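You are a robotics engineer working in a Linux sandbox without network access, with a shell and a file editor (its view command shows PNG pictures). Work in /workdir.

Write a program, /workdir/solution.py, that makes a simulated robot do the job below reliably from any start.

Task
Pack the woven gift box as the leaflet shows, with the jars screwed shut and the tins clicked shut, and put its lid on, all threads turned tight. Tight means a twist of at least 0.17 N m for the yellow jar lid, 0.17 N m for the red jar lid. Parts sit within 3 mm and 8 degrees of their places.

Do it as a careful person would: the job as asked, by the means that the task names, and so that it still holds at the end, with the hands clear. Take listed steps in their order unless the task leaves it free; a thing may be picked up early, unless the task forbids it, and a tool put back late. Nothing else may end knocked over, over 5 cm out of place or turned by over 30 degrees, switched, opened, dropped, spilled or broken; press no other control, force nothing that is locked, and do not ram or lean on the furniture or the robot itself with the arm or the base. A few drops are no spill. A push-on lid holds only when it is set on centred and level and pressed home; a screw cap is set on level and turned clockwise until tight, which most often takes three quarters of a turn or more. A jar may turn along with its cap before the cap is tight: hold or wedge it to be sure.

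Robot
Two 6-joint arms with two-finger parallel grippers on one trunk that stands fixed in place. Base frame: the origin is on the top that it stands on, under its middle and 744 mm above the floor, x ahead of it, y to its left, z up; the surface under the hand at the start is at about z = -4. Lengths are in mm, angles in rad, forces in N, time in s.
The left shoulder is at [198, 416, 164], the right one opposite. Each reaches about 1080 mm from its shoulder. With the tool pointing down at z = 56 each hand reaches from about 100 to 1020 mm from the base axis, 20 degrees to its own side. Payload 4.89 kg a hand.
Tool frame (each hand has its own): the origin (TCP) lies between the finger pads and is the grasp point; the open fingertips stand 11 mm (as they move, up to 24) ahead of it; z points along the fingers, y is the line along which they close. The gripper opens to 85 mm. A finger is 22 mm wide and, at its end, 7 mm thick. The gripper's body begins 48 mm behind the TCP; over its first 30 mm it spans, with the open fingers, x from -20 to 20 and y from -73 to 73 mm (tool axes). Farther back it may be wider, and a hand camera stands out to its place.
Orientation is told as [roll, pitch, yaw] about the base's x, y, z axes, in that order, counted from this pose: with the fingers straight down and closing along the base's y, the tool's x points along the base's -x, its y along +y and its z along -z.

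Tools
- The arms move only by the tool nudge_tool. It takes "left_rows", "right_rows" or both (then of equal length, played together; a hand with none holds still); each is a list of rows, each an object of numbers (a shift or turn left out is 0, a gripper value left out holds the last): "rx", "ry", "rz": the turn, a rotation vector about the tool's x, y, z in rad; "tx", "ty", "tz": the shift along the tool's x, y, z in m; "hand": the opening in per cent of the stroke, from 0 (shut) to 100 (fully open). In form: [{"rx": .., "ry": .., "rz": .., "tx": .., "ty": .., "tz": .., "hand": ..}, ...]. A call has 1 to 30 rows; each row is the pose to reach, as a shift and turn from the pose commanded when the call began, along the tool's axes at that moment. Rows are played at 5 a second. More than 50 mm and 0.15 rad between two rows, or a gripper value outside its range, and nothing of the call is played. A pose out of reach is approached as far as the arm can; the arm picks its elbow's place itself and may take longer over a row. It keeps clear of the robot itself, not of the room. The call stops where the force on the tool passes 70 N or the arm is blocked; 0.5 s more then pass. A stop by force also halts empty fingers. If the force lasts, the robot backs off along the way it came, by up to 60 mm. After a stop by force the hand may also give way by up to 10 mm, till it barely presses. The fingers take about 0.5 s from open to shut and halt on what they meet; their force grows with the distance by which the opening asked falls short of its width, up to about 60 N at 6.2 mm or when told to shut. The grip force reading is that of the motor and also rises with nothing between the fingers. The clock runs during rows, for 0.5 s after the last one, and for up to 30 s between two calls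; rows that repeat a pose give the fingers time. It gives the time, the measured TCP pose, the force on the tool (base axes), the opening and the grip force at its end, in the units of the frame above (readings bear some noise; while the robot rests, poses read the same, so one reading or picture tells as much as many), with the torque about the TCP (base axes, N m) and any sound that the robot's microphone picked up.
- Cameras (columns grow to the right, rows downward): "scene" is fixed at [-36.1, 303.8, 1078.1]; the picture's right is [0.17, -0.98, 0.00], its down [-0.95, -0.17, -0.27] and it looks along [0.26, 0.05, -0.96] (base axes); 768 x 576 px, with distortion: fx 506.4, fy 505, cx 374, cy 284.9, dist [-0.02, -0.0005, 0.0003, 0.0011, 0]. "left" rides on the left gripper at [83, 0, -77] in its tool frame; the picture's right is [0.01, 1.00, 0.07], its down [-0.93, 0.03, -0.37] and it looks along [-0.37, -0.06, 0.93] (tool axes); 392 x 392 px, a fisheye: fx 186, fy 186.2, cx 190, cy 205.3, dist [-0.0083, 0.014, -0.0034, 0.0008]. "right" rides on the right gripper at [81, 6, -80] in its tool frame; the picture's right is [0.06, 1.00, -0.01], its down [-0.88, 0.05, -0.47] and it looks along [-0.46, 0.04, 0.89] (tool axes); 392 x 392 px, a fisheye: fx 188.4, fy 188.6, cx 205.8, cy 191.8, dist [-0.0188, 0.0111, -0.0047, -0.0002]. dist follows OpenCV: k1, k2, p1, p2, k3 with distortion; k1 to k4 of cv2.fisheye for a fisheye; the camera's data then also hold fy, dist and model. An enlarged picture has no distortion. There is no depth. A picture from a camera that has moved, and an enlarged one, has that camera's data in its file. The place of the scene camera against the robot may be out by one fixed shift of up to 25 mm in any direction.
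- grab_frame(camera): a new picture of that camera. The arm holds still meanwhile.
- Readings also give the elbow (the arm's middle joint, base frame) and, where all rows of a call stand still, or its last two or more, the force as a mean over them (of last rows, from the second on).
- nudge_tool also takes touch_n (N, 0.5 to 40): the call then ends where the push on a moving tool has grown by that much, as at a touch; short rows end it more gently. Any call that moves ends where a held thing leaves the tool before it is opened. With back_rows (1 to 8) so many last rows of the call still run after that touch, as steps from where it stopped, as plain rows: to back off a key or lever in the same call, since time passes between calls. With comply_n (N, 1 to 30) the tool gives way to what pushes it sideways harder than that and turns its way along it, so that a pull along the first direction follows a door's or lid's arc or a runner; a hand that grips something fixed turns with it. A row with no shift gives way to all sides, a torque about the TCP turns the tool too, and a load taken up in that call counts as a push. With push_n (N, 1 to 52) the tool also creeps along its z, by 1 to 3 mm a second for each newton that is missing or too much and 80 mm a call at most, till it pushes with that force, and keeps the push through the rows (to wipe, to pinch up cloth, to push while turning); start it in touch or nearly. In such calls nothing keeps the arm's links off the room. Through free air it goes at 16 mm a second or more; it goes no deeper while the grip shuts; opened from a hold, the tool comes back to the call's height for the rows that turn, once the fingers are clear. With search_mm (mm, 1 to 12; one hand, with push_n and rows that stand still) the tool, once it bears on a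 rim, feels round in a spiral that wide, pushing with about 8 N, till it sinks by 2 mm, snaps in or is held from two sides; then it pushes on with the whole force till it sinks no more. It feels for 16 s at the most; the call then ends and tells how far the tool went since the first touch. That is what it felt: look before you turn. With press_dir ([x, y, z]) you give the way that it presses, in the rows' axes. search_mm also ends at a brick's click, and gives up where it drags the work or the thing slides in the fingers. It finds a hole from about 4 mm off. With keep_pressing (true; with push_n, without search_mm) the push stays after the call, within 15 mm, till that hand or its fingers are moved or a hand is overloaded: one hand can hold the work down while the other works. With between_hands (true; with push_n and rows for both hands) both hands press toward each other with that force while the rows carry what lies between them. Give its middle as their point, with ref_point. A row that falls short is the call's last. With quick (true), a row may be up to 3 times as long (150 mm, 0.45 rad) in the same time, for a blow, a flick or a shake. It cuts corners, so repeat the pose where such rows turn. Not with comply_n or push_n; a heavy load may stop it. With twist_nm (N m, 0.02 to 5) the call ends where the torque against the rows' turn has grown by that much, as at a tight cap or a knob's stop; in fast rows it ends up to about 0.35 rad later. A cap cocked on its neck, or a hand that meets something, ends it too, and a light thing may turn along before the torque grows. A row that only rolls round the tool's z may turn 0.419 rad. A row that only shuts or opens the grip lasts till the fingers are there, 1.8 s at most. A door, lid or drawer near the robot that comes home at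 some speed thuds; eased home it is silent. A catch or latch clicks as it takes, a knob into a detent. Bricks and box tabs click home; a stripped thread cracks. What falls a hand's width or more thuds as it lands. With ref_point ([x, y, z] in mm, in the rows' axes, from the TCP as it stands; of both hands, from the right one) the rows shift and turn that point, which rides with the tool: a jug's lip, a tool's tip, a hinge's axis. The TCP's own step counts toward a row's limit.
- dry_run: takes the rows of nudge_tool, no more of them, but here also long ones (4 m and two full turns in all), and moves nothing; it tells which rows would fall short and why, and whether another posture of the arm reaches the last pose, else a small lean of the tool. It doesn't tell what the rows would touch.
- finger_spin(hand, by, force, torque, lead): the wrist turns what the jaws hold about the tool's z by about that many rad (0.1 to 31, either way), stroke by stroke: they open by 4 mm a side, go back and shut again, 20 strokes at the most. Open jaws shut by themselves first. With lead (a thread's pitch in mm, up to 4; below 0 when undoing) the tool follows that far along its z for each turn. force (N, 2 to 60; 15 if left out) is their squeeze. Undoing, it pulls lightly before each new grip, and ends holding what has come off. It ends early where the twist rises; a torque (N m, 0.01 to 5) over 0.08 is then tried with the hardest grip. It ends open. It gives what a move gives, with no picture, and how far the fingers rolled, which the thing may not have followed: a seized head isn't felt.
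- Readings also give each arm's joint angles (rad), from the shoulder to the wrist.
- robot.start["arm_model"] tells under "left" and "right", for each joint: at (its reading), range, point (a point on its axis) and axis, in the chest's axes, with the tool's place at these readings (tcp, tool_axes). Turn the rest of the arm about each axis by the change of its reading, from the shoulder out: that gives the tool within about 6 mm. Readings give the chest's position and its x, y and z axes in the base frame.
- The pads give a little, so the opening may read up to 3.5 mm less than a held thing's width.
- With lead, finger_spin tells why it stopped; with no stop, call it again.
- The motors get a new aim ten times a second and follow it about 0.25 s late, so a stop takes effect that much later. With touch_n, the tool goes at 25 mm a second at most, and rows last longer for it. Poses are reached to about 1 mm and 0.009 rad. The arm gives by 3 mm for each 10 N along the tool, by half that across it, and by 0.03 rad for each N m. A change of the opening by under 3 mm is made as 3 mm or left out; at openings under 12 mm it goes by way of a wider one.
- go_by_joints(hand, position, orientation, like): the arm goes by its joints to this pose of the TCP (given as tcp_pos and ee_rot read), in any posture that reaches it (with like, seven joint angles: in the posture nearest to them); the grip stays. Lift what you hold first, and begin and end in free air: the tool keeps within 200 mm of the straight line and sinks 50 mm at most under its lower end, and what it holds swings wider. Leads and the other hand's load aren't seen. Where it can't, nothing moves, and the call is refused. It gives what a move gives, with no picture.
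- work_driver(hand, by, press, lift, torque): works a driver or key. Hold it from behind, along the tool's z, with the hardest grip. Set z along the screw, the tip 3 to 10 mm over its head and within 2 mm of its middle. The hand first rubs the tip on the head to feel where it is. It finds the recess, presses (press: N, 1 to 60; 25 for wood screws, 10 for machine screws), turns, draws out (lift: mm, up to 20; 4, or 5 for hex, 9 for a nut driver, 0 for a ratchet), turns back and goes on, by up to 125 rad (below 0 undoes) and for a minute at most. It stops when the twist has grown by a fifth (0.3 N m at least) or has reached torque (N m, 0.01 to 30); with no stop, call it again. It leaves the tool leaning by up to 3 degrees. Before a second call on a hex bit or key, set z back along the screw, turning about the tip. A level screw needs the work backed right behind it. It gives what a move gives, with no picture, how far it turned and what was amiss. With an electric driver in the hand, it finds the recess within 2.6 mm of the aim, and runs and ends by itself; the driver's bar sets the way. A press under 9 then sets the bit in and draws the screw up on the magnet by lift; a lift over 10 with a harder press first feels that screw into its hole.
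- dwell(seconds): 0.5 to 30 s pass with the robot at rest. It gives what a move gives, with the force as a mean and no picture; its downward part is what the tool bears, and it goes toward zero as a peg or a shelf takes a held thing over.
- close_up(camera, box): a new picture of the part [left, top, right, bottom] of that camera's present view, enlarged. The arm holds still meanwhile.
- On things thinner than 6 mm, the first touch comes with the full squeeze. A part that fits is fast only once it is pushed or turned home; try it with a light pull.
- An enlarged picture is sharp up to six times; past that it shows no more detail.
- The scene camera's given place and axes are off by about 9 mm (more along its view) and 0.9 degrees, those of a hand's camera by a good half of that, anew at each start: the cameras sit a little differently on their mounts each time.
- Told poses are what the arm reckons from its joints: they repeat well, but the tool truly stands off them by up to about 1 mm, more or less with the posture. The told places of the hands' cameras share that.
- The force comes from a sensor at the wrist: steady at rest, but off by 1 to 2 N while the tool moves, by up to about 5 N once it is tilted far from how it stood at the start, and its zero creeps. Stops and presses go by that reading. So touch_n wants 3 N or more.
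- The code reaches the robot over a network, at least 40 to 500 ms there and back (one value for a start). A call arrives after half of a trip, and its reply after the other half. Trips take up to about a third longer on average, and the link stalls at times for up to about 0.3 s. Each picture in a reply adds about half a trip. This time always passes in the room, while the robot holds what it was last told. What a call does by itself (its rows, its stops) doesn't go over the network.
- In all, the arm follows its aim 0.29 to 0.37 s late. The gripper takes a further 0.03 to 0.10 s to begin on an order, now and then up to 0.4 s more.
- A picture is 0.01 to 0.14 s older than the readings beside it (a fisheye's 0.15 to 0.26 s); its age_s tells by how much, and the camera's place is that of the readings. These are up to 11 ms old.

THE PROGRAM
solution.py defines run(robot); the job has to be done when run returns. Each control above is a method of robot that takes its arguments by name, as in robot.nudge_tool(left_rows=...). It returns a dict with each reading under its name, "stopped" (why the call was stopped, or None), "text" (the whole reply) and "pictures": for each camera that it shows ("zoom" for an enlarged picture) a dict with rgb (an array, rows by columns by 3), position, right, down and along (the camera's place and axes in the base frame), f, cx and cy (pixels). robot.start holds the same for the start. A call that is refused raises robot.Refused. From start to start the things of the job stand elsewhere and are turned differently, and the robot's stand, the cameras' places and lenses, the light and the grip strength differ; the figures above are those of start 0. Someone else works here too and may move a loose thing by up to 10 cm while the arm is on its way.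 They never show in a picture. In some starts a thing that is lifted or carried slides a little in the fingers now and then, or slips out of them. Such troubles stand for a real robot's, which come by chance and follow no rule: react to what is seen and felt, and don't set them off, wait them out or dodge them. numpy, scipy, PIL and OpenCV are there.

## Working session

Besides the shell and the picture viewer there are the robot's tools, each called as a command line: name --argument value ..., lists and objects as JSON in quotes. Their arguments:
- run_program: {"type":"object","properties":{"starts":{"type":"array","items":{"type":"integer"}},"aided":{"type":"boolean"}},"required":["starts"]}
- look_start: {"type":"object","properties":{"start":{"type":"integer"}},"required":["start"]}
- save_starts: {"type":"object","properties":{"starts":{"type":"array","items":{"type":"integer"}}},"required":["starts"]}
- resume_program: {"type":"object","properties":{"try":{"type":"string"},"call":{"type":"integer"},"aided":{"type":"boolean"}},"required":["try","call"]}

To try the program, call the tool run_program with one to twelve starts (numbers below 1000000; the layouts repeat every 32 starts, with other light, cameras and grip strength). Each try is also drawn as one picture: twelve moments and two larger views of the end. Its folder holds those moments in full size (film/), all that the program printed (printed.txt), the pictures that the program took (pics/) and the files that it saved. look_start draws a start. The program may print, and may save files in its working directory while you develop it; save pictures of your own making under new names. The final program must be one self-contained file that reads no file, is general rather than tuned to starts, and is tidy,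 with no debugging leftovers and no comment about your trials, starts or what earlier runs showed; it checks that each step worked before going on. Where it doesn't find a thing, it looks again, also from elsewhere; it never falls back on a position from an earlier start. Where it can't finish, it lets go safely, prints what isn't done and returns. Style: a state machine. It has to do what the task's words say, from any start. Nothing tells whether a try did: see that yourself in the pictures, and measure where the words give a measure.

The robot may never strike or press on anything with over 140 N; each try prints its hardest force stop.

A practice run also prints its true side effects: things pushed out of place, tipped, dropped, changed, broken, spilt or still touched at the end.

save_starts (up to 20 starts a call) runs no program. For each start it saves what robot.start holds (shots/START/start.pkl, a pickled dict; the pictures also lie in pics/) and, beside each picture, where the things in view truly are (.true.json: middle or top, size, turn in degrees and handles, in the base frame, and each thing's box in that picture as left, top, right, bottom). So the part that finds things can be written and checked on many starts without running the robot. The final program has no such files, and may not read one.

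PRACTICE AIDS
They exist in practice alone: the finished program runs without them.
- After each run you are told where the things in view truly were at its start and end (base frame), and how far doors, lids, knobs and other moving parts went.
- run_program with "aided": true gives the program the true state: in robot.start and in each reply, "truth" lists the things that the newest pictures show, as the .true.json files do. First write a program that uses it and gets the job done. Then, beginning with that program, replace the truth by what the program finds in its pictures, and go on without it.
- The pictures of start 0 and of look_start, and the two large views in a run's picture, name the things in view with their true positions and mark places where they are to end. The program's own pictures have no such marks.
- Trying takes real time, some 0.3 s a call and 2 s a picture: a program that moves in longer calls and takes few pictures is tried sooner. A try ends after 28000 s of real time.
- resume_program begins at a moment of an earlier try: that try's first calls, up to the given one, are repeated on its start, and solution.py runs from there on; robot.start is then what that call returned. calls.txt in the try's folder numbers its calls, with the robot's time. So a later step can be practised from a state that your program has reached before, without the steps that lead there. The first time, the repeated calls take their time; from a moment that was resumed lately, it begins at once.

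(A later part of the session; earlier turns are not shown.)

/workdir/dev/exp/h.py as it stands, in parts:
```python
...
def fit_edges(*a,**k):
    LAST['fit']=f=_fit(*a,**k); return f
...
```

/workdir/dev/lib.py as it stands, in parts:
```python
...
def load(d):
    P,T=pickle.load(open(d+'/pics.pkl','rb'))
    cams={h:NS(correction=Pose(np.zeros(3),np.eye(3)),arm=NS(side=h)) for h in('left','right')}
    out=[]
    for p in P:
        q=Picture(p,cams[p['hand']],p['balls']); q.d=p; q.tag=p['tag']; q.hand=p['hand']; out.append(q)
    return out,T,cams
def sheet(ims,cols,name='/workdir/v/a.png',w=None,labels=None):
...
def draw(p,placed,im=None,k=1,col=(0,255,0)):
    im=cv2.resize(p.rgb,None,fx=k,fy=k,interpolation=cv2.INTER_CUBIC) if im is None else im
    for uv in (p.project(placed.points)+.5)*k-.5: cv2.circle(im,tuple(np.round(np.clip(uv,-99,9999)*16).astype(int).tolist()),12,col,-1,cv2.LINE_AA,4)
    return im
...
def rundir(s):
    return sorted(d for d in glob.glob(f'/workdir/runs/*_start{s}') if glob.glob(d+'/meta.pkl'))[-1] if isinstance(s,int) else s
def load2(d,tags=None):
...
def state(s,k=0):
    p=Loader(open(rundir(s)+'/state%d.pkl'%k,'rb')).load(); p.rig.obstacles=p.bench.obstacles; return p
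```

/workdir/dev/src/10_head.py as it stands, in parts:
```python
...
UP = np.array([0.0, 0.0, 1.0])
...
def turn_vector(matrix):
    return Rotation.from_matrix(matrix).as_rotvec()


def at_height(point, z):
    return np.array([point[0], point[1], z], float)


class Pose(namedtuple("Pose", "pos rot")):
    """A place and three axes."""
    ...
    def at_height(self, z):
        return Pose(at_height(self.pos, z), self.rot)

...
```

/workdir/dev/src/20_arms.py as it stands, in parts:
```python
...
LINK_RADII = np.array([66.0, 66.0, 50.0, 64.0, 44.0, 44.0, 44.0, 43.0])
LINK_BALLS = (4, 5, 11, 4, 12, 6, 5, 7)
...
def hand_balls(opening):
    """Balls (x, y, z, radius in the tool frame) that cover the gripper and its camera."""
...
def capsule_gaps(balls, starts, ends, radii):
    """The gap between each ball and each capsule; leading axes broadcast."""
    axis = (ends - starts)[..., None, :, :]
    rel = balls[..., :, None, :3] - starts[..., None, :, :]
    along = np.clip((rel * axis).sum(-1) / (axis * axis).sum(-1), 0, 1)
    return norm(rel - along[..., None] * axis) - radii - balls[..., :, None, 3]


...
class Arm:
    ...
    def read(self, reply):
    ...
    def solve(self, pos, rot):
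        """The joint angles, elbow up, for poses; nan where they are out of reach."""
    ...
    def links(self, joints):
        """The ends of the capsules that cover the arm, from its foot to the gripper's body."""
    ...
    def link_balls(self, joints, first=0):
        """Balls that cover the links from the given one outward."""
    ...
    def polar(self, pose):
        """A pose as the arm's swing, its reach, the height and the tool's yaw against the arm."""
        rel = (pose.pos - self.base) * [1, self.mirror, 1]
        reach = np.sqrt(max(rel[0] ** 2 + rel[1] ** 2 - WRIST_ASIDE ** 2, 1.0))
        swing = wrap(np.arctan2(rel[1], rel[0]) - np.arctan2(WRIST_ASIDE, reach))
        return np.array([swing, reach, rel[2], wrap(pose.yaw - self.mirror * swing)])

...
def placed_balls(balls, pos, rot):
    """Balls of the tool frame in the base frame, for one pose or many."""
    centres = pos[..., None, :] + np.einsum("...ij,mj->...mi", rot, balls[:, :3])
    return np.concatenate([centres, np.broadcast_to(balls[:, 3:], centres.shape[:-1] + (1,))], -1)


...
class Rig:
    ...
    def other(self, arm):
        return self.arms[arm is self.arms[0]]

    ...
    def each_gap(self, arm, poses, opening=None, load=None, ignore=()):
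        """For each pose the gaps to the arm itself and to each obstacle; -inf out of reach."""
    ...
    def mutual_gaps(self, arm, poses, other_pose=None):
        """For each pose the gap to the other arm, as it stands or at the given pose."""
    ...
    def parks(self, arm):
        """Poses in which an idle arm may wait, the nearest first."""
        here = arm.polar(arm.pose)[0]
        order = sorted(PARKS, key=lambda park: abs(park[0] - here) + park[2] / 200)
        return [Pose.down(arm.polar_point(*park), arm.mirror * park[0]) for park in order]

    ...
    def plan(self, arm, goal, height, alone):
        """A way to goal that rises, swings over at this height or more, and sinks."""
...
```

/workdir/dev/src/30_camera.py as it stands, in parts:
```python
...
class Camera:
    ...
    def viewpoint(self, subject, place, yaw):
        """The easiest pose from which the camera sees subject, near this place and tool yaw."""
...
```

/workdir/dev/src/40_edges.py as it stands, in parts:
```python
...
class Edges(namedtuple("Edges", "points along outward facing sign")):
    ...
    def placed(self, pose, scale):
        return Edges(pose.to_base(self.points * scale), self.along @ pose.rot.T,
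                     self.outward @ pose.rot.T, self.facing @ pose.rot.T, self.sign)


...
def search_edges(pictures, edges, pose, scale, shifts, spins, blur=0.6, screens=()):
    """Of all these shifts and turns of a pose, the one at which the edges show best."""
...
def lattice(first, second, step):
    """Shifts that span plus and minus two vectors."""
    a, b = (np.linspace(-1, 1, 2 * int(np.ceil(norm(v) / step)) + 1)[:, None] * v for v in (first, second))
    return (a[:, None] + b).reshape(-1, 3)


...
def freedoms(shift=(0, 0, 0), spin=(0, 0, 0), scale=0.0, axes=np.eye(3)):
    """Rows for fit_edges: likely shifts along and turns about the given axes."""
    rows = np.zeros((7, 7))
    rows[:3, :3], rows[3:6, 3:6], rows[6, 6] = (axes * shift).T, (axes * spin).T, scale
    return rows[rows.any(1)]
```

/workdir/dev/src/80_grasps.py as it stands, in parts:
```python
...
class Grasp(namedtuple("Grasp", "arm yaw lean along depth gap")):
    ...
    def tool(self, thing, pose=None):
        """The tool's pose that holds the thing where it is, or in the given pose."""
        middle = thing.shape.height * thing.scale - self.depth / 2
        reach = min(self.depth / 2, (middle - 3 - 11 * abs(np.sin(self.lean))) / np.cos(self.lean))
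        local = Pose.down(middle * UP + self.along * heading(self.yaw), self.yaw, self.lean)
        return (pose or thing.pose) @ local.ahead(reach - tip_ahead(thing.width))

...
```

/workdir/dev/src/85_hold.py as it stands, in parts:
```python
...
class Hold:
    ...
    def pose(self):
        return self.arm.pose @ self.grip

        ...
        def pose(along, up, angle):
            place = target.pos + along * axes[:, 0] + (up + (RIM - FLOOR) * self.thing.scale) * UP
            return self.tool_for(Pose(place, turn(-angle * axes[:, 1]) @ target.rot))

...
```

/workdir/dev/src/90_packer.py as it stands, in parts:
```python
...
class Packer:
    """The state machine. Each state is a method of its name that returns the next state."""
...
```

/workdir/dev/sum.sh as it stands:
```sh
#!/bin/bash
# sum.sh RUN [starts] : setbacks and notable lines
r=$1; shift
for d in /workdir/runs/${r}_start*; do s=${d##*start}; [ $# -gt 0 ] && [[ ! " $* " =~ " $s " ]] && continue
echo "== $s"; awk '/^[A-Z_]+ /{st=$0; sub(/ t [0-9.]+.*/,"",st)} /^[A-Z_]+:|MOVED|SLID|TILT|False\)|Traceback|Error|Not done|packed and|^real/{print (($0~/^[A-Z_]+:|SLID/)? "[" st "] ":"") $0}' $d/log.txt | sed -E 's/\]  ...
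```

```bash
cd /workdir && sed -n '/GRASP yellow lid/,$p' runs/019_start1/log.txt | cut -c1-150 | sed -E 's/ \((right|left) hand\)//; s/the torque grew by the amount asked/TQ/'
```

```text
GRASP yellow lid right # 368 t 677.1 (3.4, 0.0, 0.0, 10.0, 18.0) False
   m61 yellow lid [159.8 166.0  -3.7] d [0.1 0.8 0.0] sup 0.98 0.98 err [-0.2  0.0  0.4] 
   m62 yellow lid [159.8 166.1  -3.6] d [0.0 0.0 0.0] sup 0.99 0.98 err [-0.2  0.1  0.4] 
   h63 in hand true-assumed [-0.4  0.1  0.4] tilt 0 w 38.2/38.7 66.2
CARRY yellow lid right # 376 t 693.4
   m64 yellow jar [261.8 144.5   1.0] d [-0.1  0.6 -0.1] sup 0.72 0.65 err [-0.2 -0.4  0.0] 
   h65 in hand true-assumed [ 0.7  0.0 -0.1] tilt 0 w 38.2/38.7 66.6
SCREW yellow lid right # 384 t 709.4
    # 386 touch_n=4.0 row 20: touch  [262.0 144.7  88.3] yaw -2.30 lean [0 4] F [0 1 1] T 0.02 w 38.2
    # 387 push_n=16   [262.0 145.2  88.1] yaw -2.30 lean [2 2] F [-1  0 14] T 0.02 w 38.2
    # 388 push_n=16   [262.2 145.2  88.2] yaw -2.30 lean [2 2] F [-2  1 16] T 0.01 w 38.2
    # 389 push_n=16 twist_nm=0.09   [262.7 145.6  86.5] yaw 0.96 lean [6 9] F [ 0  1 16] T 0.01 w 38.2
    # 390 push_n=16 twist_nm=0.09   [262.7 145.0  85.4] yaw -1.92 lean [2 6] F [ 0  0 16] T 0.02 w 38.2
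    # 400 push_n=16   [262.4 145.0  84.6] yaw -2.30 lean [-8  0] F [-2 -2 14] T 0.01 w 38.6
    # 401 push_n=16   [262.5 145.2  84.6] yaw -2.30 lean [-7  1] F [-1  0 16] T 0.02 w 38.6
    # 402 push_n=16 twist_nm=0.09 row 7: TQ  [262.4 145.6  84.2] yaw 3.13 lean [-3  7] F [0 1 2] T 0.0 w
    # 403 push_n=18   [262.6 146.4  84.4] yaw 3.13 lean [-1  7] F [-2 -2 16] T 0.0 w 38.6
    # 404 push_n=36   [263.0 147.2  84.2] yaw 3.13 lean [-1  9] F [-2 -4 35] T -0.01 w 38.6
    # 405 push_n=52   [263.2 147.3  84.0] yaw 3.14 lean [ 5 15] F [-2  0 51] T 0.01 w 38.6
    # 406 push_n=52   [263.4 147.0  83.9] yaw 3.14 lean [ 2 15] F [-1  4 51] T 0.01 w 38.6
    # 407 push_n=52 twist_nm=0.26 row 4: TQ  [263.4 146.9  84.2] yaw 3.00 lean [ 1 13] F [0 0 3] T 0.02 
CHECK yellow lid right # 409 t 774.5
   m66 box [287.5  91.4  -3.1] d [-0.5  0.6  0.1] sup 0.99 0.98 err [-0.5 -0.6  0.5] 
   m67 yellow jar [262.7 146.2   1.4] d [-0.5 -1.7  0.2] sup 0.91 0.88 err [-1.2 -0.7  0.4] 
   => [('yellow jar', [1.15, 0.78, 0.0], True)]
GRASP red lid left # 415 t 779.7 (1.3, 0.0, 0.0, 10.0, 18.0) False
   m68 red lid [466.9 375.3  -3.7] d [0.7 0.2 0.0] sup 0.98 0.98 err [ 0.9 -0.7  0.4] 
   m69 red lid [466.8 375.3  -3.4] d [-0.1 -0.0  0.3] sup 0.99 0.98 err [ 0.8 -0.7  0.7] 
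   h70 in hand true-assumed [ 0.5 -1.0  0.7] tilt 0 w 38.2/38.7 66.9
CARRY red lid left # 424 t 799.9
   m71 red jar [259.6  35.6   0.1] d [-0.0 -1.1 -0.6] sup 0.87 0.80 err [-0.3 -1.3 -0.9] 
   h72 in hand true-assumed [ 0.4 -0.1  0.2] tilt 0 w 38.2/38.7 67.2
SCREW red lid left # 432 t 818.5
    # 434 touch_n=4.0 row 22: touch  [260.0  35.6  88.5] yaw 3.13 lean [ 0 -1] F [0 0 1] T 0.0 w 38.2
    # 441 push_n=16   [260.6  35.1  88.7] yaw 2.14 lean [-4 -2] F [-2  1 14] T 0.0 w 38.2
    # 442 push_n=16   [260.6  35.0  88.7] yaw 2.14 lean [-4 -2] F [-2  0 16] T 0.0 w 38.2
    # 443 push_n=16 twist_nm=0.09   [261.2  34.8  87.6] yaw -0.87 lean [1 3] F [-2  0 15] T 0.0 w 38.2
    # 444 push_n=16 twist_nm=0.09   [260.9  34.8  86.3] yaw 2.53 lean [ 0 -3] F [-1  1 16] T 0.0 w 38.2
    # 454 push_n=16   [261.3  34.9  85.4] yaw 2.14 lean [-4  3] F [-3  3 14] T -0.01 w 38.2
    # 455 push_n=16   [261.0  35.1  85.4] yaw 2.14 lean [ 0 -2] F [-1  0 16] T -0.01 w 38.2
    # 456 push_n=16 twist_nm=0.09 row 7: TQ  [261.0  35.2  85.3] yaw 1.42 lean [0 0] F [0 1 2] T -0.02 w 
    # 457 push_n=18   [261.3  34.7  85.0] yaw 1.42 lean [0 0] F [-3  2 16] T 0.0 w 38.2
    # 458 push_n=36   [261.5  33.8  84.7] yaw 1.42 lean [ 1 -2] F [-3  3 35] T -0.01 w 38.2
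    # 459 push_n=52   [262.6  34.0  84.6] yaw 1.42 lean [  5 -12] F [-4  1 50] T 0.0 w 38.2
    # 460 push_n=52   [262.3  33.9  84.5] yaw 1.42 lean [ 8 -5] F [ 0 -1 52] T -0.01 w 38.2
    # 461 push_n=52 twist_nm=0.26 row 3: TQ  [262.4  34.2  85.0] yaw 1.29 lean [ 3 -1] F [-1  1  4] T -0.
CHECK red lid left # 463 t 900.8
   m73 box [288.2  91.0  -3.2] d [ 0.7 -0.4 -0.1] sup 0.98 0.96 err [ 0.2 -1.0  0.4] 
   m74 red jar [262.0  34.3   1.9] d [-1.1  0.2  1.8] sup 0.98 0.96 err [ 0.1 -0.6  0.9] 
   => [('red jar', [3.88, 1.33, 0.0], False)]
GRASP red jar left # 469 t 906.2 (4.7, 0.0, 0.0, 10.0, 18.0) False
   m75 red jar [262.5  34.3   1.9] d [ 0.4  0.0 -0.0] sup 0.98 0.98 err [ 0.5 -0.6  0.9] 
   m76 red jar [262.4  34.3   1.7] d [-0.0 -0.0 -0.2] sup 0.98 0.97 err [ 0.5 -0.6  0.6] 
   h77 in hand true-assumed [0.5 0.7 2.1] tilt 0 w 38.2/38.7 66.4
SET_DOWN red jar left # 478 t 921.0
    # 480 touch_n=4.0 row 4: touch  [260.2  37.9  84.7] yaw -0.02 lean [-2 -1] F [0 0 0] T 0.0 w 38.2
CHECK red jar left # 482 t 927.4
   m78 box [288.5  90.9  -3.1] d [ 0.4 -0.1  0.1] sup 0.99 0.98 err [ 0.5 -1.1  0.5] 
   m79 red jar [260.0  37.8   1.8] d [-0.8  0.1  0.0] sup 0.98 0.96 err [ 0.1 -1.2  0.8] 
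   => [('red jar', [0.61, 1.19, 0.0], True)]
GRASP green lid left # 488 t 932.6 (1.0, 0.0, 0.0, 10.0, 18.0) False
   m80 green lid [412.1 243.6  -3.7] d [ 0.1 -0.1  0.0] sup 0.98 0.98 err [ 0.1 -1.4  0.4] 
   m81 green lid [412.1 243.6  -4.0] d [ 0.0 -0.0 -0.3] sup 0.93 0.88 err [ 0.1 -1.4  0.1] 
   h82 in hand true-assumed [ 1.2 -0.9  0.1] tilt 0 w 39.8/39.6 66.4
CARRY green lid left # 496 t 947.1
   m83 green tin [316.4 143.6   0.3] d [-0.6 -0.4  0.2] sup 0.82 0.81 err [ 0.3 -1.4 -0.7] 
   h84 in hand true-assumed [ 1.1 -0.1 -0.4] tilt 0 w 39.8/39.6 65.9
CLICK green lid left # 503 t 958.2
    # 505 touch_n=4.0 row 24: touch  [316.6 143.4  86.1] yaw -2.90 lean [0 0] F [-1  1  1] T 0.0 w 39.8
    # 506 push_n=15  snap [317.1 143.4  84.5] yaw -2.90 lean [ 1 -1] F [-3  2 12] T 0.0 w 39.8
    # 507 push_n=30   [317.6 143.0  84.4] yaw -2.90 lean [5 0] F [-4  2 28] T 0.0 w 39.8
    # 508 push_n=42   [318.0 142.8  84.3] yaw -2.90 lean [ 5 -3] F [-3  2 41] T 0.0 w 39.8
    # 509 push_n=21.0   [316.7 143.6  84.2] yaw -2.90 lean [ 4 -1] F [ 3 -1 21] T -0.02 w 39.8
CHECK green lid left # 513 t 981.0
   m85 box [288.1  90.6  -2.9] d [-0.4 -0.3  0.2] sup 0.99 0.98 err [-0.9 -1.4  0.6] 
   m86 green tin [316.2 143.0   1.4] d [ 0.9 -0.5  0.9] sup 0.99 0.98 err [ 0.0 -1.0  0.4] 
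   => [('green tin', [0.86, 0.57, 0.0], True)]
GRASP blue lid left # 519 t 986.2 (1.3, 0.0, 0.0, 10.0, 18.0) False
   m87 blue lid [445.2 447.8  -3.7] d [0.7 0.1 0.0] sup 0.98 0.98 err [ 1.2 -1.2  0.4] 
   m88 blue lid [445.2 447.8  -3.5] d [-0.0 -0.0  0.2] sup 0.99 0.98 err [ 1.2 -1.2  0.6] 
   h89 in hand true-assumed [ 0.8 -1.0  0.6] tilt 0 w 39.4/39.6 66.2
CARRY blue lid left # 527 t 1000.8
   m90 blue tin [313.7  35.4   0.8] d [ 0.0 -0.2  0.3] sup 0.81 0.79 err [-0.2 -1.6 -0.2] 
   h91 in hand true-assumed [ 0.8 -1.0  0.1] tilt 0 w 39.4/39.6 66.3
CLICK blue lid left # 534 t 1012.8
    # 536 touch_n=4.0 row 25: touch  [313.5  34.7  86.2] yaw 3.12 lean [0 0] F [-1  1  1] T 0.01 w 39.4
    # 537 push_n=15  snap [314.1  34.6  84.4] yaw 3.12 lean [0 0] F [-2  2 13] T 0.01 w 39.4
    # 538 push_n=30   [314.5  34.4  84.3] yaw 3.12 lean [ 2 -4] F [-3  2 29] T 0.01 w 39.4
    # 539 push_n=42   [314.3  33.5  84.2] yaw 3.12 lean [ 9 -3] F [-1  3 41] T 0.0 w 39.4
    # 540 push_n=21.0   [313.6  35.1  84.2] yaw 3.12 lean [ 0 -4] F [ 2 -3 22] T -0.01 w 39.4
CHECK blue lid left # 544 t 1035.5
   m92 box [287.3  90.8  -3.0] d [-0.8  0.2 -0.0] sup 0.99 0.98 err [-0.7 -1.2  0.6] 
   m93 blue tin [313.6  35.1   1.8] d [ 0.8 -0.5  1.0] sup 0.98 0.96 err [-0.3 -0.9  0.7] 
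   => [('blue tin', [1.47, 0.98, 0.0], True)]
GRASP purple carton left # 550 t 1040.8 (4.7, 0.0, 0.0, 12.0, 18.0) False
   m94 purple carton [122.7 -10.8  -3.7] d [-0.3  0.3  0.0] sup 0.98 0.98 err [-0.3 -0.8  0.7] 
   m95 purple carton [122.6 -10.8  -4.2] d [-0.1 -0.1 -0.5] sup 0.82 0.65 err [-0.4 -0.8  0.2] 
   h96 in hand true-assumed [ 0.0 -0.9  0.2] tilt 0 w 37.4/37.8 2.9
CARRY purple carton left # 560 t 1068.4
   m97 box [287.9  91.0  -3.4] d [ 0.5  0.2 -0.5] sup 0.97 0.93 err [-0.1 -1.0  0.2] 
   h98 in hand true-assumed [ 1.5  0.5 -0.4] tilt 0 w 37.1/37.8 2.0
SET_DOWN purple carton left # 567 t 1081.5
    # 570 touch_n=4.0 row 4: touch  [314.9  90.1  81.4] yaw -1.59 lean [ 0 -1] F [-1  1 -1] T -0.01 w 37.1
CHECK purple carton left # 572 t 1094.8
   m99 box [287.6  90.9  -3.0] d [-0.2 -0.1  0.5] sup 0.99 0.97 err [-0.4 -1.1  0.6] 
   m100 purple carton [314.8  89.6   1.0] d [ 0.2 -0.2  0.7] sup 0.98 0.97 err [-0.2 -1.3  0.4] 
   => [('purple carton', [0.76, 0.22, 0.0], True)]
GRASP white carton right # 578 t 1100.0 (3.1, 0.0, 0.0, 12.0, 18.0) False
   m101 white carton [211.2 244.6  -3.7] d [0.1 0.6 0.0] sup 0.98 0.98 err [ 0.2 -0.4  0.7] 
   m102 white carton [211.2 244.6  -4.4] d [-0.0 -0.0 -0.8] sup 0.99 0.98 err [ 0.2 -0.4 -0.0] 
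   h103 in hand true-assumed [ 0.3  0.0 -0.0] tilt 0 w 37.1/37.8 4.3
CARRY white carton right # 588 t 1123.5
   m104 box [287.5  92.2  -3.2] d [-0.2  1.3 -0.2] sup 0.98 0.96 err [-0.5  0.2  0.4] 
   h105 in hand true-assumed [ 0.6 -0.5 -0.3] tilt 0 w 37.1/37.8 4.7
SET_DOWN white carton right # 595 t 1135.8
    # 598 touch_n=4.0 row 3: touch  [260.6  92.8  81.3] yaw 1.55 lean [0 0] F [-1  1  1] T -0.01 w 37.1
CHECK white carton right # 600 t 1149.2
   m106 box [287.1  92.0  -3.2] d [-0.4 -0.2 -0.0] sup 0.96 0.95 err [-0.9  0.0  0.4] 
   m107 white carton [260.4  92.7  -0.1] d [ 0.1 -0.1  0.1] sup 0.94 0.88 err [-0.6 -0.3 -0.7] 
   => [('white carton', [0.14, -0.63, 0.0], True)]
CHECK woven lid right # 606 t 1154.4
   m108 box [287.3  92.3  -3.1] d [0.1 0.3 0.1] sup 0.97 0.95 err [-0.7  0.3  0.5] 
   m109 yellow jar [262.6 147.2   1.1] d [-0.0  0.1 -0.4] sup 0.90 0.84 err [-0.3  0.3  0.0] 
   m110 red jar [258.7  39.1   1.5] d [-0.1 -0.0 -0.4] sup 0.95 0.93 err [-0.3  0.1  0.5] 
   m111 green tin [315.4 144.8   1.2] d [0.1 0.1 0.0] sup 0.89 0.82 err [-0.7 -0.2  0.2] 
   m112 blue tin [313.6  36.6   1.7] d [ 0.0 -0.0  0.1] sup 0.95 0.92 err [-0.3  0.6  0.7] 
   m113 purple carton [314.4  91.1   0.8] d [-0.0  0.0 -0.1] sup 0.99 0.98 err [-0.6  0.2  0.2] 
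   m114 white carton [260.5  92.8   0.5] d [-0.0 -0.1  0.5] sup 0.99 0.98 err [-0.5 -0.2 -0.1] 
   => [('yellow jar', [1.21, 0.4, 0.0], True), ('red jar', [0.69, 0.84, 0.0], True), ('green tin', [0.76, 0.58, 0.0], True), ('blue tin', [1.48, 1.08,
GRASP woven lid right # 622 t 1161.8 (1.6, 0.0, 0.0, 14.0, 18.0) False
   m115 woven lid [ 378.3 -219.3   -3.7] d [-0.1  0.8  0.0] sup 0.49 0.51 err [-0.7  0.7 -0.0] 
   m116 woven lid [ 378.2 -219.7   -3.7] d [-0.1 -0.4 -0.0] sup 0.51 0.38 err [-0.8  0.3 -0.1] 
   h117 in hand true-assumed [-0.8 -0.2 -0.1] tilt 0 w 23.8/23.6 84.6
CARRY woven lid right # 630 t 1179.1
   m118 box [288.0  92.2  -2.7] d [ 0.8 -0.1  0.5] sup 0.95 0.90 err [0.0 0.2 0.9] 
   h119 in hand true-assumed [-0.9 -0.2  0.1] tilt 0 w 23.8/23.6 84.9
SET_DOWN woven lid right # 637 t 1190.8
    # 639 touch_n=4.0 row 25: touch  [288.2  92.2 117.8] yaw -0.02 lean [ 1 -2] F [-1  1  1] T 0.0 w 23.8
    # 640 push_n=12   [288.2  92.2 117.7] yaw -0.02 lean [ 1 -2] F [-3  0  9] T -0.01 w 23.8
CHECK woven lid right # 645 t 1209.6
   m120 woven lid [288.5  91.1  29.5] d [ 0.7 -0.6  0.9] sup 0.74 0.51 err [ 0.5 -0.8  1.1] 
   => [('woven lid', [1.18, -0.45, 0.0], True)]
FINISH None right # 649 t 1214.6
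The box is packed and its lid is on.
real 1590 cpu 48 clock 1221.1
```

View /workdir/runs/019_start1/film.png

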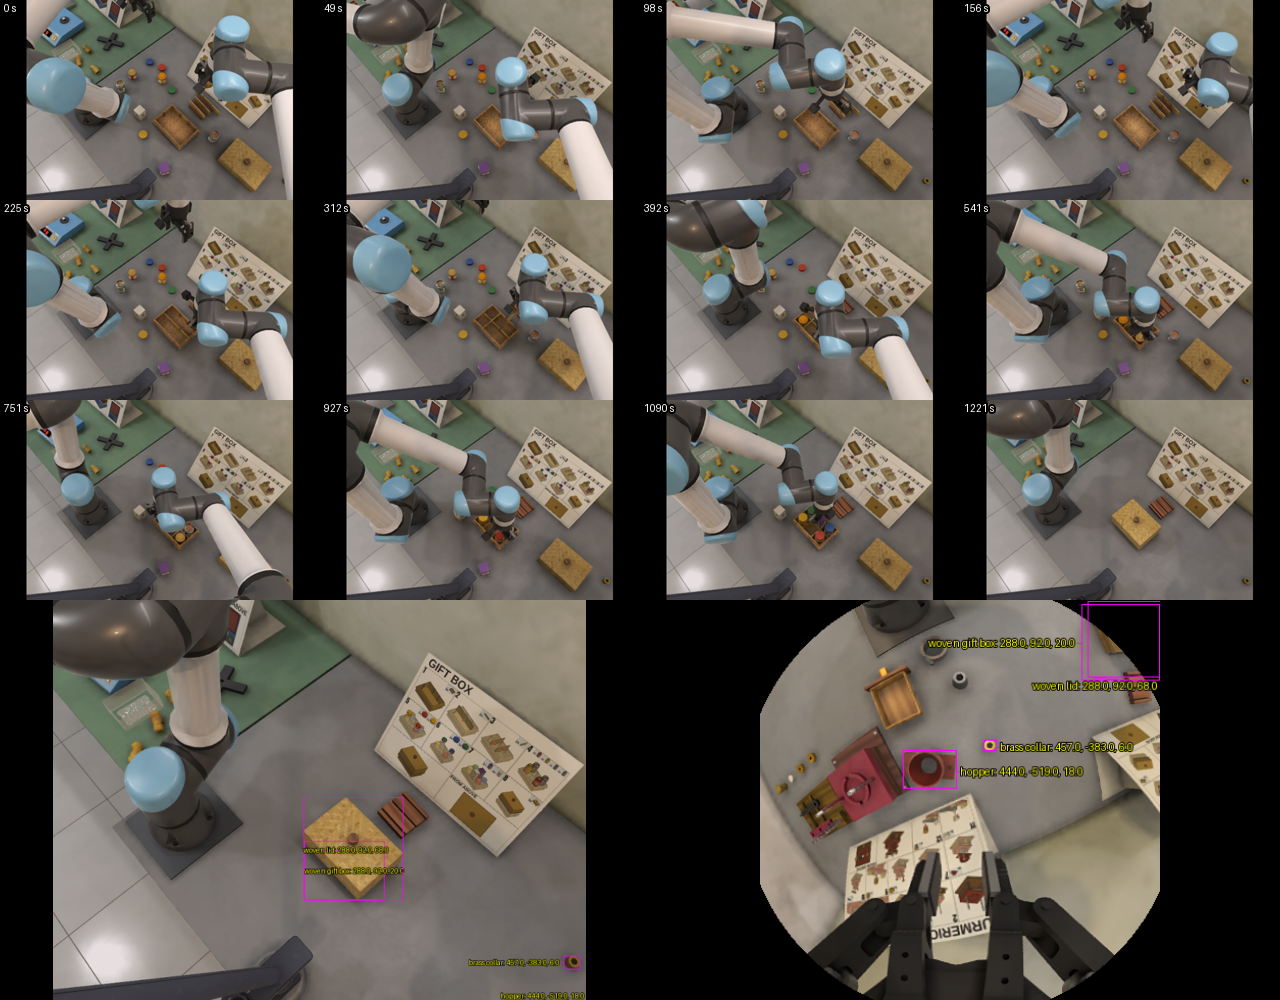

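```bash
cd /workdir && f() { cut -c1-170 | sed -E 's/ \((right|left) hand\)//; s/the torque grew by the amount asked/TQ/'; }; sed -n '/GRASP blue tin/,/SEARCH/p' runs/019_start28/log.txt | head -14 | f; echo; grep ' h[0-9]' runs/019_start28/log.txt | awk '{$2=$3=$4="";print}'| f;  echo; grep ' h[0-9]' runs/019_start3/log.txt | awk '{$2=$3=$4="";print}'| f; echo;  sed -n '/GRASP red jar left # 236/,/SET_DOWN green tin/p' runs/019_start1/log.txt | f; cat runs/019_start28/printed.txt
```

```text
GRASP blue tin right # 259 t 466.2 (2.9, 0.0, 0.0, 12.0, 18.0) False
   m42 blue tin [181.5 112.0   0.3] d [ 0.4 -0.3  0.0] sup 0.73 0.73 err [-0.5 -0.0  0.9] 
   m43 blue tin [181.5 112.0  -0.6] d [ 0.0  0.0 -0.9] sup 0.82 0.71 err [-0.5 -0.0  0.0] 
   h44 in hand true-assumed [-0.4 -0.3  0.0] tilt 0 w 34.4/35.5 19.6
CARRY blue tin right # 268 t 483.1
    # 269  row 8: the held thing left the tool  [181.7 111.9 166.3] yaw -0.26 lean [0 5] F [ 0  0 -1] T -0.02 w 32.0
CARRY: it slipped out of the fingers
GRASP blue tin right # 271 t 489.3 (2.9, 0.0, 0.0, 12.0, 18.0) False
   m45 blue tin [177.8 115.8  -0.6] d [-3.7  3.4  0.0] sup 0.03 0.05 err [18.8 68.8 14.0] TILT 90
GRASP: the blue tin is not where it was last seen
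SEARCH blue tin right # 273 t 492.0

h2    [ 0.1 -0.0 -1.7] tilt 0 w 2.8/2.8 65.8
h4    [-0.0 0.4 -1.3] tilt 0 w 2.8/2.8 65.8
h9    [0.3 0.5 0.9] tilt 0 w 2.8/2.8 66.2
h11    [-0.2 -0.1 0.8] tilt 0 w 2.8/2.8 66.1
h16    [-0.2 -0.3 0.9] tilt 0 w 2.8/2.8 66.2
h18    [-0.1 0.0 0.5] tilt 0 w 2.8/2.8 65.5
h23    [-0.2 0.1 -0.6] tilt 0 w 32.0/32.3 27.0
h25    [ 0.3 0.7 -1.6] tilt 0 w 32.0/32.3 27.3
h30    [-0.7 0.2 -0.4] tilt 0 w 32.0/32.3 25.6
h32    [ 0.2 0.1 -1.2] tilt 0 w 32.0/32.3 25.9
h37    [0.4 0.3 0.1] tilt 0 w 34.4/35.5 19.7
h39    [ 0.5 0.8 -0.2] tilt 0 w 34.4/35.5 19.7
h44    [-0.4 -0.3 0.0] tilt 0 w 34.4/35.5 19.6

h2    [-0.0 0.5 -1.5] tilt 0 w 2.8/2.9 28.8
h4    [-0.6 0.1 -1.7] tilt 0 w 2.8/2.9 28.9
h9    [ 0.3 -0.3 0.6] tilt 0 w 2.8/2.9 29.0
h11    [-0.3 -0.4 0.3] tilt 0 w 2.8/2.9 29.1
h16    [-0.2 0.9 0.6] tilt 0 w 2.8/2.9 28.2
h18    [-1.3 -0.6 0.7] tilt 0 w 2.8/2.9 28.5
h23    [-0.9 -0.9 -0.8] tilt 0 w 33.3/33.3 19.4
h25    [-0.3 -0.4 -0.8] tilt 0 w 33.3/33.3 19.1
h30    [-1.1 0.1 0.0] tilt 0 w 33.3/33.3 19.3
h32    [-1.0 -0.2 0.0] tilt 0 w 33.3/33.3 18.9
h37    [ 0.9 -0.5 -1.0] tilt 0 w 35.6/36.6 17.4
h39    [ 0.8 -0.1 -1.0] tilt 0 w 35.6/36.6 17.6
h44    [-0.1 0.5 -1.0] tilt 0 w 35.6/36.6 18.0
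h46    [-0.7 -0.5 -0.4] tilt 0 w 35.6/36.6 17.2
h51    [ 1.0 -0.4 0.5] tilt 0 w 39.2/39.5 33.1
h53    [ 1.2 0.5 -0.3] tilt 0 w 39.2/39.5 33.1
h58    [ 0.2 -0.8 0.1] tilt 0 w 39.5/39.5 33.4
h60    [ 0.7 0.7 -2.1] tilt 0 w 39.2/39.5 33.1
h65    [-0.3 -0.6 1.4] tilt 0 w 39.5/39.5 32.8

GRASP red jar left # 236 t 438.2 (1.6, 0.0, 0.0, 12.0, 18.0) False
   m28 red jar [321.5 434.5  -3.7] d [0.6 0.0 0.0] sup 0.98 0.98 err [ 0.5 -0.5  0.3] 
   m29 red jar [321.5 434.7  -5.0] d [ 0.0  0.1 -1.3] sup 0.75 0.59 err [ 0.5 -0.3 -1.0] 
GRASP: the fingers have closed on nothing
GRASP red jar left # 246 t 460.6 (1.6, 0.0, 0.0, 12.0, 18.0) False
   m30 red jar [322.2 434.3  -5.0] d [ 0.3 -0.3  0.0] sup 0.98 0.98 err [ 1.2 -0.7 -1.0] 
   m31 red jar [322.2 434.4  -4.9] d [0.0 0.1 0.0] sup 0.74 0.57 err [ 1.2 -0.6 -1.0] 
GRASP: the fingers have closed on nothing
GRASP red jar left # 255 t 475.0 (1.6, 0.0, 0.0, 12.0, 18.0) False
   m32 red jar [322.9 434.4  -4.9] d [0.3 0.0 0.0] sup 0.98 0.98 err [ 0.9 -0.6 -1.0] 
   m33 red jar [322.8 434.4  -4.6] d [-0.1  0.0  0.3] sup 0.74 0.58 err [ 0.8 -0.6 -0.6] 
GRASP: the fingers have closed on nothing
GRASP red jar left # 264 t 489.7 (1.6, 0.0, 0.0, 12.0, 18.0) False
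   m34 red jar [323.0 434.0  -4.6] d [ 0.4 -0.4  0.0] sup 0.98 0.98 err [ 1.0 -1.0 -0.6] 
   m35 red jar [323.1 434.1  -5.1] d [ 0.0  0.1 -0.5] sup 0.75 0.60 err [ 1.1 -0.9 -1.1] 
GRASP: the fingers have closed on nothing
GRASP red jar left # 273 t 504.2 (1.6, 0.0, 0.0, 12.0, 18.0) False
   m36 red jar [323.8 434.0  -5.1] d [ 0.4 -0.1  0.0] sup 0.98 0.98 err [ 0.8 -1.0 -1.1] 
   m37 red jar [323.7 434.0  -4.8] d [-0.1  0.0  0.3] sup 0.77 0.63 err [ 0.7 -1.0 -0.8] 
   h38 in hand true-assumed [ 0.8 -0.7 -0.8] tilt 0 w 32.4/32.7 22.2
CARRY red jar left # 281 t 514.8
   m39 box [288.1  90.2  -3.1] d [-0.2 -0.4  0.2] sup 0.99 0.98 err [ 0.1 -1.8  0.5] 
   h40 in hand true-assumed [ 0.5 -0.5 -0.5] tilt 0 w 32.4/32.7 22.6
SET_DOWN red jar left # 288 t 527.3
    # 291 touch_n=4.0 row 3: touch  [259.7  36.1  81.6] yaw 3.12 lean [-2 -2] F [-1  0  0] T 0.0 w 32.4
CHECK red jar left # 293 t 540.5
   m41 box [288.0  90.1  -3.1] d [-0.0 -0.1  0.0] sup 0.99 0.98 err [ 0.0 -1.9  0.5] 
   m42 red jar [260.0  35.4   0.8] d [ 0.2 -0.3  0.6] sup 0.97 0.96 err [-0.9 -1.5 -0.2] 
   => [('red jar', [1.39, 0.08, 0.0], True)]
GRASP green tin right # 299 t 545.8 (2.1, 0.0, 0.0, 12.0, 18.0) False
   m43 green tin [234.8 413.8  -3.7] d [-0.3  0.2  0.0] sup 0.89 0.89 err [ 0.8 -1.2  0.3] 
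   m44 green tin [234.8 413.8  -4.5] d [-0.0  0.1 -0.9] sup 0.79 0.71 err [ 0.8 -1.2 -0.5] 
   h45 in hand true-assumed [ 0.9  0.5 -0.5] tilt 0 w 35.1/35.9 16.3
CARRY green tin right # 309 t 573.1
CARRY: the left arm has no free way to [416.0 425.0 430.0]
CARRY green tin right # 310 t 576.0
CARRY: the left arm has no free way to [416.0 425.0 430.0]
CARRY green tin right # 310 t 576.0
CARRY: the left arm has no free way to [416.0 425.0 430.0]
PUT_ASIDE green tin right # 310 t 576.0
   h46 in hand true-assumed [ 0.3  0.3 -0.0] tilt 0 w 35.1/35.9 16.1
    # 314 touch_n=4.0 row 14: touch  [154.3  78.0  75.7] yaw -0.26 lean [ 3 -2] F [0 1 1] T 0.03 w 35.1
GRASP green tin right # 316 t 591.7 (2.4, 0.0, 0.0, 12.0, 18.0) False
   m47 green tin [154.2  77.9  -4.3] d [-0.0  0.1  0.0] sup 0.96 0.96 err [ 0.1  0.0 -0.3] 
   m48 green tin [154.3  77.8  -4.5] d [ 0.1 -0.1 -0.1] sup 0.88 0.82 err [ 0.2 -0.1 -0.5] 
   h49 in hand true-assumed [ 0.3 -0.3 -0.5] tilt 0 w 35.1/35.9 16.2
CARRY green tin right # 324 t 602.9
   m50 box [288.4  91.3  -3.4] d [ 0.4  1.3 -0.3] sup 0.99 0.98 err [ 0.4 -0.7  0.2] 
   h51 in hand true-assumed [ 0.6 -0.1  0.0] tilt 0 w 35.1/35.9 16.4
SET_DOWN green tin right # 331 t 613.8
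```

```bash
cd /workdir
sed -n '243,246p' runs/019_start1/calls.txt | cut -c1-400; sed -n '396,399p' runs/019_start3/calls.txt | cut -c1-500
cat > /tmp/t.py <<'E'
exec(open('dev/lib.py').read())
for s,k in ((21,1),(3,0),(1,1)):
    p=state(s,k); rig=p.rig; L,R=rig.arms
    print(s,[(a.side,a.pose.pos,round(a.pose.yaw,2),a.joints) for a in rig.arms])
    print(' own',rig.each_gap(R,[R.pose])[0,:4],rig.each_gap(L,[L.pose])[0,:4],'mutual',rig.mutual_gaps(R,[R.pose]),rig.mutual_gaps(L,[L.pose]), 'aim',R.aim.pos,R.aim.yaw,rig.mutual_gaps(R,[R.aim]))
E
python3 /tmp/t.py
```

```text
243 455.2 s nudge_tool
244 456.8 s nudge_tool
245 458.4 s nudge_tool
246 460.6 s nudge_tool
396 807.5 s nudge_tool
397 814.5 s nudge_tool
398 816.4 s nudge_tool
399 829.2 s nudge_tool
21 [('left', array([-284.6,  663.7,  329.5]), np.float64(2.84), array([-2.85, -0.22,  1.81,  1.59,  1.57, -0.01])), ('right', array([362.4,  21.9, 172.4]), np.float64(-0.0), array([0.72, 0.15, 1.87, 2.02, 1.57, 0.72]))]
 own [203.15 255.43 130.78 121.87] [390.48 261.37 113.95 121.87] mutual [342.35] [343.27] aim [362.62  21.58 172.34] -0.005002000001333329 [342.73]
3 [('left', array([479.1, 450.6, 330.2]), np.float64(0.4), array([-0.4 , -0.22,  1.81,  1.58,  1.57,  0.01])), ('right', array([206.8, 348.9, 173.9]), np.float64(-2.88), array([ 1.21,  0.73,  1.  ,  1.74,  1.57, -2.19]))]
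 own [ 61.47 272.27 129.64 114.87] [197.28 261.53 114.1  114.87] mutual [5.77] [6.53] aim [206.8 348.9 173.9] -2.8805291769213417 [5.47]
1 [('left', array([-283.5,  663.5,  329.3]), np.float64(2.85), array([-2.85, -0.22,  1.81,  1.59,  1.57,  0.  ])), ('right', array([235.1, 413.5, 165.4]), np.float64(-1.04), array([1.21, 0.96, 0.61, 1.57, 1.57, 2.25]))]
 own [ 35.32 272.02 105.06  87.21] [390.64 261.   114.5  117.67] mutual [9.73] [10.02] aim [234.85 413.78 165.38] -1.0471975511965979 [9.64]
```

```bash
cd /workdir && cat > /tmp/t.py <<'E'
exec(open('dev/lib.py').read())
def detail(rig,arm,pose,park=None):
    o=rig.other(arm); oj=o.joints if park is None else o.solve(*park)
    hb=placed_balls(hand_balls(arm.opening),*pose); lb=arm.link_balls(arm.solve(*pose),0)
    link=np.repeat(np.arange(8),LINK_BALLS)
    g=capsule_gaps(lb,*o.links(oj),LINK_RADII); h=capsule_gaps(hb,*o.links(oj),LINK_RADII)
    i,j=np.unravel_index(g.argmin(),g.shape); a,b=np.unravel_index(h.argmin(),h.shape)
    return 'link%d-vs-%d %.0f; hand%s-vs-%d %.0f'%(link[i],j,g.min(),hb[a,3],b,h.min())
p=state(3,0); rig=p.rig; L,R=rig.arms
print(detail(rig,R,R.pose)); print(detail(rig,R,R.pose.at_height(138)))
p=state(21,1); rig=p.rig; L,R=rig.arms; b=p.bench; th=p.thing
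g=b.cameras[R].viewpoint(th.summit,at_height(th.summit,b.table+215),p.grasp_plan.tool(th).yaw)
w=rig.plan(R,g,127,True)
print(rig.mutual_gaps(R,w)); print([detail(rig,R,x) for x in w[-8:]])
for park in rig.parks(L): print(L.polar(park),rig.mutual_gaps(R,w,park).min(),rig.mutual_gaps(R,[g],park))
E
python3 /tmp/t.py
```

```text
link6-vs-2 14; hand18.0-vs-2 19
link6-vs-2 8; hand18.0-vs-1 9
[332.86 312.72 291.14 262.03 233.49 205.72 178.91 153.25 128.93 106.13  85.03  65.83  48.76  41.09]
['link7-vs-3 215; hand27.0-vs-0 187', 'link7-vs-3 194; hand27.0-vs-0 161', 'link7-vs-3 174; hand27.0-vs-0 137', 'link7-vs-3 154; hand27.0-vs-0 114', 'link7-vs-3 136; hand27.0-vs-0 93', 'link7-vs-0 116; hand27.0-vs-0 74', 'link7-vs-0 87; hand27.0-vs-0 57', 'link7-vs-0 72; hand27.0-vs-0 49']
[ -2.85 400.   330.    -0.  ] 41.09455055119946 [41.09]
[ -2.4 400.  330.    0. ] 16.638450631135427 [16.64]
[ -2.85 330.   430.    -0.  ] 41.09455055119946 [41.09]
[ -1.9 400.  330.    0. ] -47.26167041535498 [-47.26]
[ -2.4 330.  430.    0. ] 6.884881136604193 [6.88]
[ -1.4 400.  330.    0. ] -80.63703481046429 [-80.64]
[ -1.9 330.  430.    0. ] -55.93659820448765 [-55.94]
[ -0.9 400.  330.    0. ] -79.35854008840636 [-79.36]
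[ -1.4 330.  430.    0. ] -84.40613727552675 [-84.41]
[ -0.4 400.  330.    0. ] -35.05085940113146 [-35.05]
[ -0.9 330.  430.    0. ] -79.35854008840636 [-79.36]
[  0. 400. 330.   0.] 6.995364016232074 [7.]
[ -0.4 330.  430.    0. ] -35.05085940113146 [-35.05]
[  0. 330. 430.   0.] 6.995364016232074 [7.]
```

```bash
cd /workdir && cat > dev/h1.py <<'E'
exec(open('dev/lib.py').read())
def meas(s):
    d=rundir(s); P,T,cams=load2(d); M=pickle.load(open(d+'/meas.pkl','rb')); return {p.index:p for p in P},M
ims=[];lab=[]
for s in map(int,sys.argv[1:]):
    P,M=meas(s)
    for k,m in enumerate(M):
        if m['kind']!='held' or 'DIV' in m['shape']: continue
        p=P[m['pics'][0]]; tool=Pose(*p.d['tcp']); sh=globals()[m['shape']]; prior=Pose(*m['prior'])
        o=[]
        shifts=lattice(3*tool.rot[:,0],8*tool.rot[:,2],0.6)-3*tool.rot[:,2]
        pose=search_edges([p],sh.edges,prior,m['scale'],shifts,[0*UP],0.5)
        for fr in (freedoms((1,1,2),axes=tool.rot),freedoms((1,1,2),(0,0.05,0),axes=tool.rot)):
            f=fit_edges([p],sh.edges,pose,m['scale'],fr,(1,.7,.6))
            o+=[(f.pose.pos-prior.pos)@tool.rot,'%.1f'%np.degrees(turn_vector(f.pose.rot@prior.rot.T)@tool.rot[:,1]),'%.2f'%f.support]
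        np.set_printoptions(precision=1,floatmode='fixed')
        print(s,k,m['tag'],m['name'],*o)
        if m['tag']=='carry' and s==1: ims.append(draw(p,sh.edges.placed(f.pose,m['scale']))); lab.append(f"{k} {m['name']}")
sheet(ims[-12:],4,w=300,labels=lab[-12:])
E
python3 dev/h1.py 1 3
```

```text
1 23 grasp yellow jar [ 0.7 -0.2 -0.8] 0.0 0.62 [-2.8 -0.4  1.0] -2.8 0.80
1 25 carry yellow jar [ 1.4  0.0 -1.5] 0.0 0.73 [-2.7 -0.5  0.9] -2.6 0.75
1 38 grasp red jar [ 0.8  0.2 -0.6] 0.0 0.62 [-1.5  0.2  1.0] -1.3 0.73
1 40 carry red jar [ 1.1  0.5 -1.1] 0.0 0.67 [-1.5  0.5  0.6] -1.4 0.73
1 45 grasp green tin [-0.2  0.1 -0.2] 0.0 0.79 [-0.1  0.1 -0.2] 0.1 0.79
1 46 put_aside green tin [-0.1 -0.2  0.2] 0.0 0.88 [ 0.1 -0.2  0.3] 0.3 0.87
1 49 grasp green tin [-0.3 -0.0  0.0] 0.0 0.88 [-0.1 -0.0  0.1] 0.3 0.88
1 51 carry green tin [-0.1 -0.4  0.2] 0.0 0.85 [-0.0 -0.4  0.2] 0.1 0.85
1 56 grasp blue tin [-0.7  0.4  0.4] 0.0 0.83 [-0.3  0.4  0.5] 0.6 0.83
1 58 carry blue tin [-1.0  0.6  0.0] 0.0 0.83 [-0.7  0.6  0.1] 0.4 0.81
1 63 grasp yellow lid [-0.3  0.3  0.2] 0.0 0.98 [-0.3  0.3  0.1] 0.1 0.98
1 65 carry yellow lid [-0.7  0.2  0.2] 0.0 0.91 [ 0.3  0.1 -0.9] 1.6 0.95
1 70 grasp red lid [-0.1  0.2  0.4] 0.0 0.98 [ 0.4  0.2 -0.0] 0.6 0.98
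1 72 carry red lid [-0.2  0.9  0.3] 0.0 0.82 [ 0.8  0.8 -0.7] 1.9 0.98
1 77 grasp red jar [-0.2  0.2  0.5] 0.0 0.93 [1.2 0.3 0.0] 0.9 0.98
1 82 grasp green lid [ 0.3  0.3 -0.5] 0.0 0.95 [ 0.8  0.3 -1.1] 0.9 0.98
1 84 carry green lid [ 0.9  0.6 -0.5] 0.0 0.80 [ 1.8  0.6 -1.6] 2.5 0.98
1 89 grasp blue lid [-0.0  0.6 -0.0] 0.0 0.98 [ 0.7  0.6 -0.8] 1.3 0.98
1 91 carry blue lid [ 0.6  0.7 -0.4] 0.0 0.93 [ 1.7  0.6 -1.6] 2.5 0.95
1 96 grasp purple carton [-0.5 -0.0  0.7] 0.0 0.97 [-0.5  0.0  0.7] 0.0 0.97
1 98 carry purple carton [-0.4  0.0  0.3] 0.0 0.98 [-0.5 -0.0  0.2] -0.3 0.98
1 103 grasp white carton [-0.5  0.0  0.2] 0.0 0.97 [-0.8  0.0  0.8] 0.6 0.97
1 105 carry white carton [-0.4 -0.0  0.7] 0.0 0.97 [-0.4  0.0  0.5] -0.2 0.95
1 117 grasp woven lid [0.7 0.3 0.8] 0.0 0.92 [0.9 0.3 0.8] 0.2 0.92
1 119 carry woven lid [0.4 0.1 0.8] 0.0 0.88 [0.5 0.1 0.8] 0.2 0.88
3 23 grasp yellow jar [-1.8  0.1  1.8] 0.0 0.55 [-2.8  0.5  2.0] -1.0 0.71
3 25 carry yellow jar [-3.0  0.4  3.0] 0.0 0.67 [-2.4  0.7  3.2] 1.2 0.84
3 30 grasp red jar [-0.2  0.5  2.4] 0.0 0.51 [-1.7  0.5  3.2] -1.0 0.71
3 32 carry red jar [ 4.1  0.3 -1.8] 0.0 0.58 [ 4.4  0.3 -0.6] 2.4 0.89
3 37 grasp green tin [-0.4  0.7  0.1] 0.0 0.80 [-0.4  0.7  0.1] -0.0 0.80
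3 39 carry green tin [-0.4  0.2 -0.4] 0.0 0.75 [ 0.6  0.2 -0.7] 0.7 0.79
3 44 grasp blue tin [-0.0  0.5  0.4] 0.0 0.71 [0.1 0.5 0.5] 0.3 0.71
3 46 carry blue tin [-0.1  0.6  0.9] 0.0 0.76 [0.4 0.6 1.1] 0.6 0.76
3 51 grasp yellow lid [ 0.3  0.2 -0.0] 0.0 0.87 [ 0.9  0.2 -0.6] 1.2 0.96
3 53 carry yellow lid [0.1 0.2 0.5] 0.0 0.86 [ 1.1  0.1 -0.6] 2.0 0.96
3 58 grasp red lid [-0.3  0.5 -0.1] 0.0 0.87 [ 0.5  0.5 -0.9] 1.6 0.98
3 60 carry red lid [ 0.1  0.1 -2.1] 0.0 0.96 [ 0.1  0.1 -2.1] 0.1 0.96
3 65 grasp red jar [-0.6  0.5  0.6] 0.0 0.84 [ 1.7  0.6 -0.3] 1.4 0.98
```

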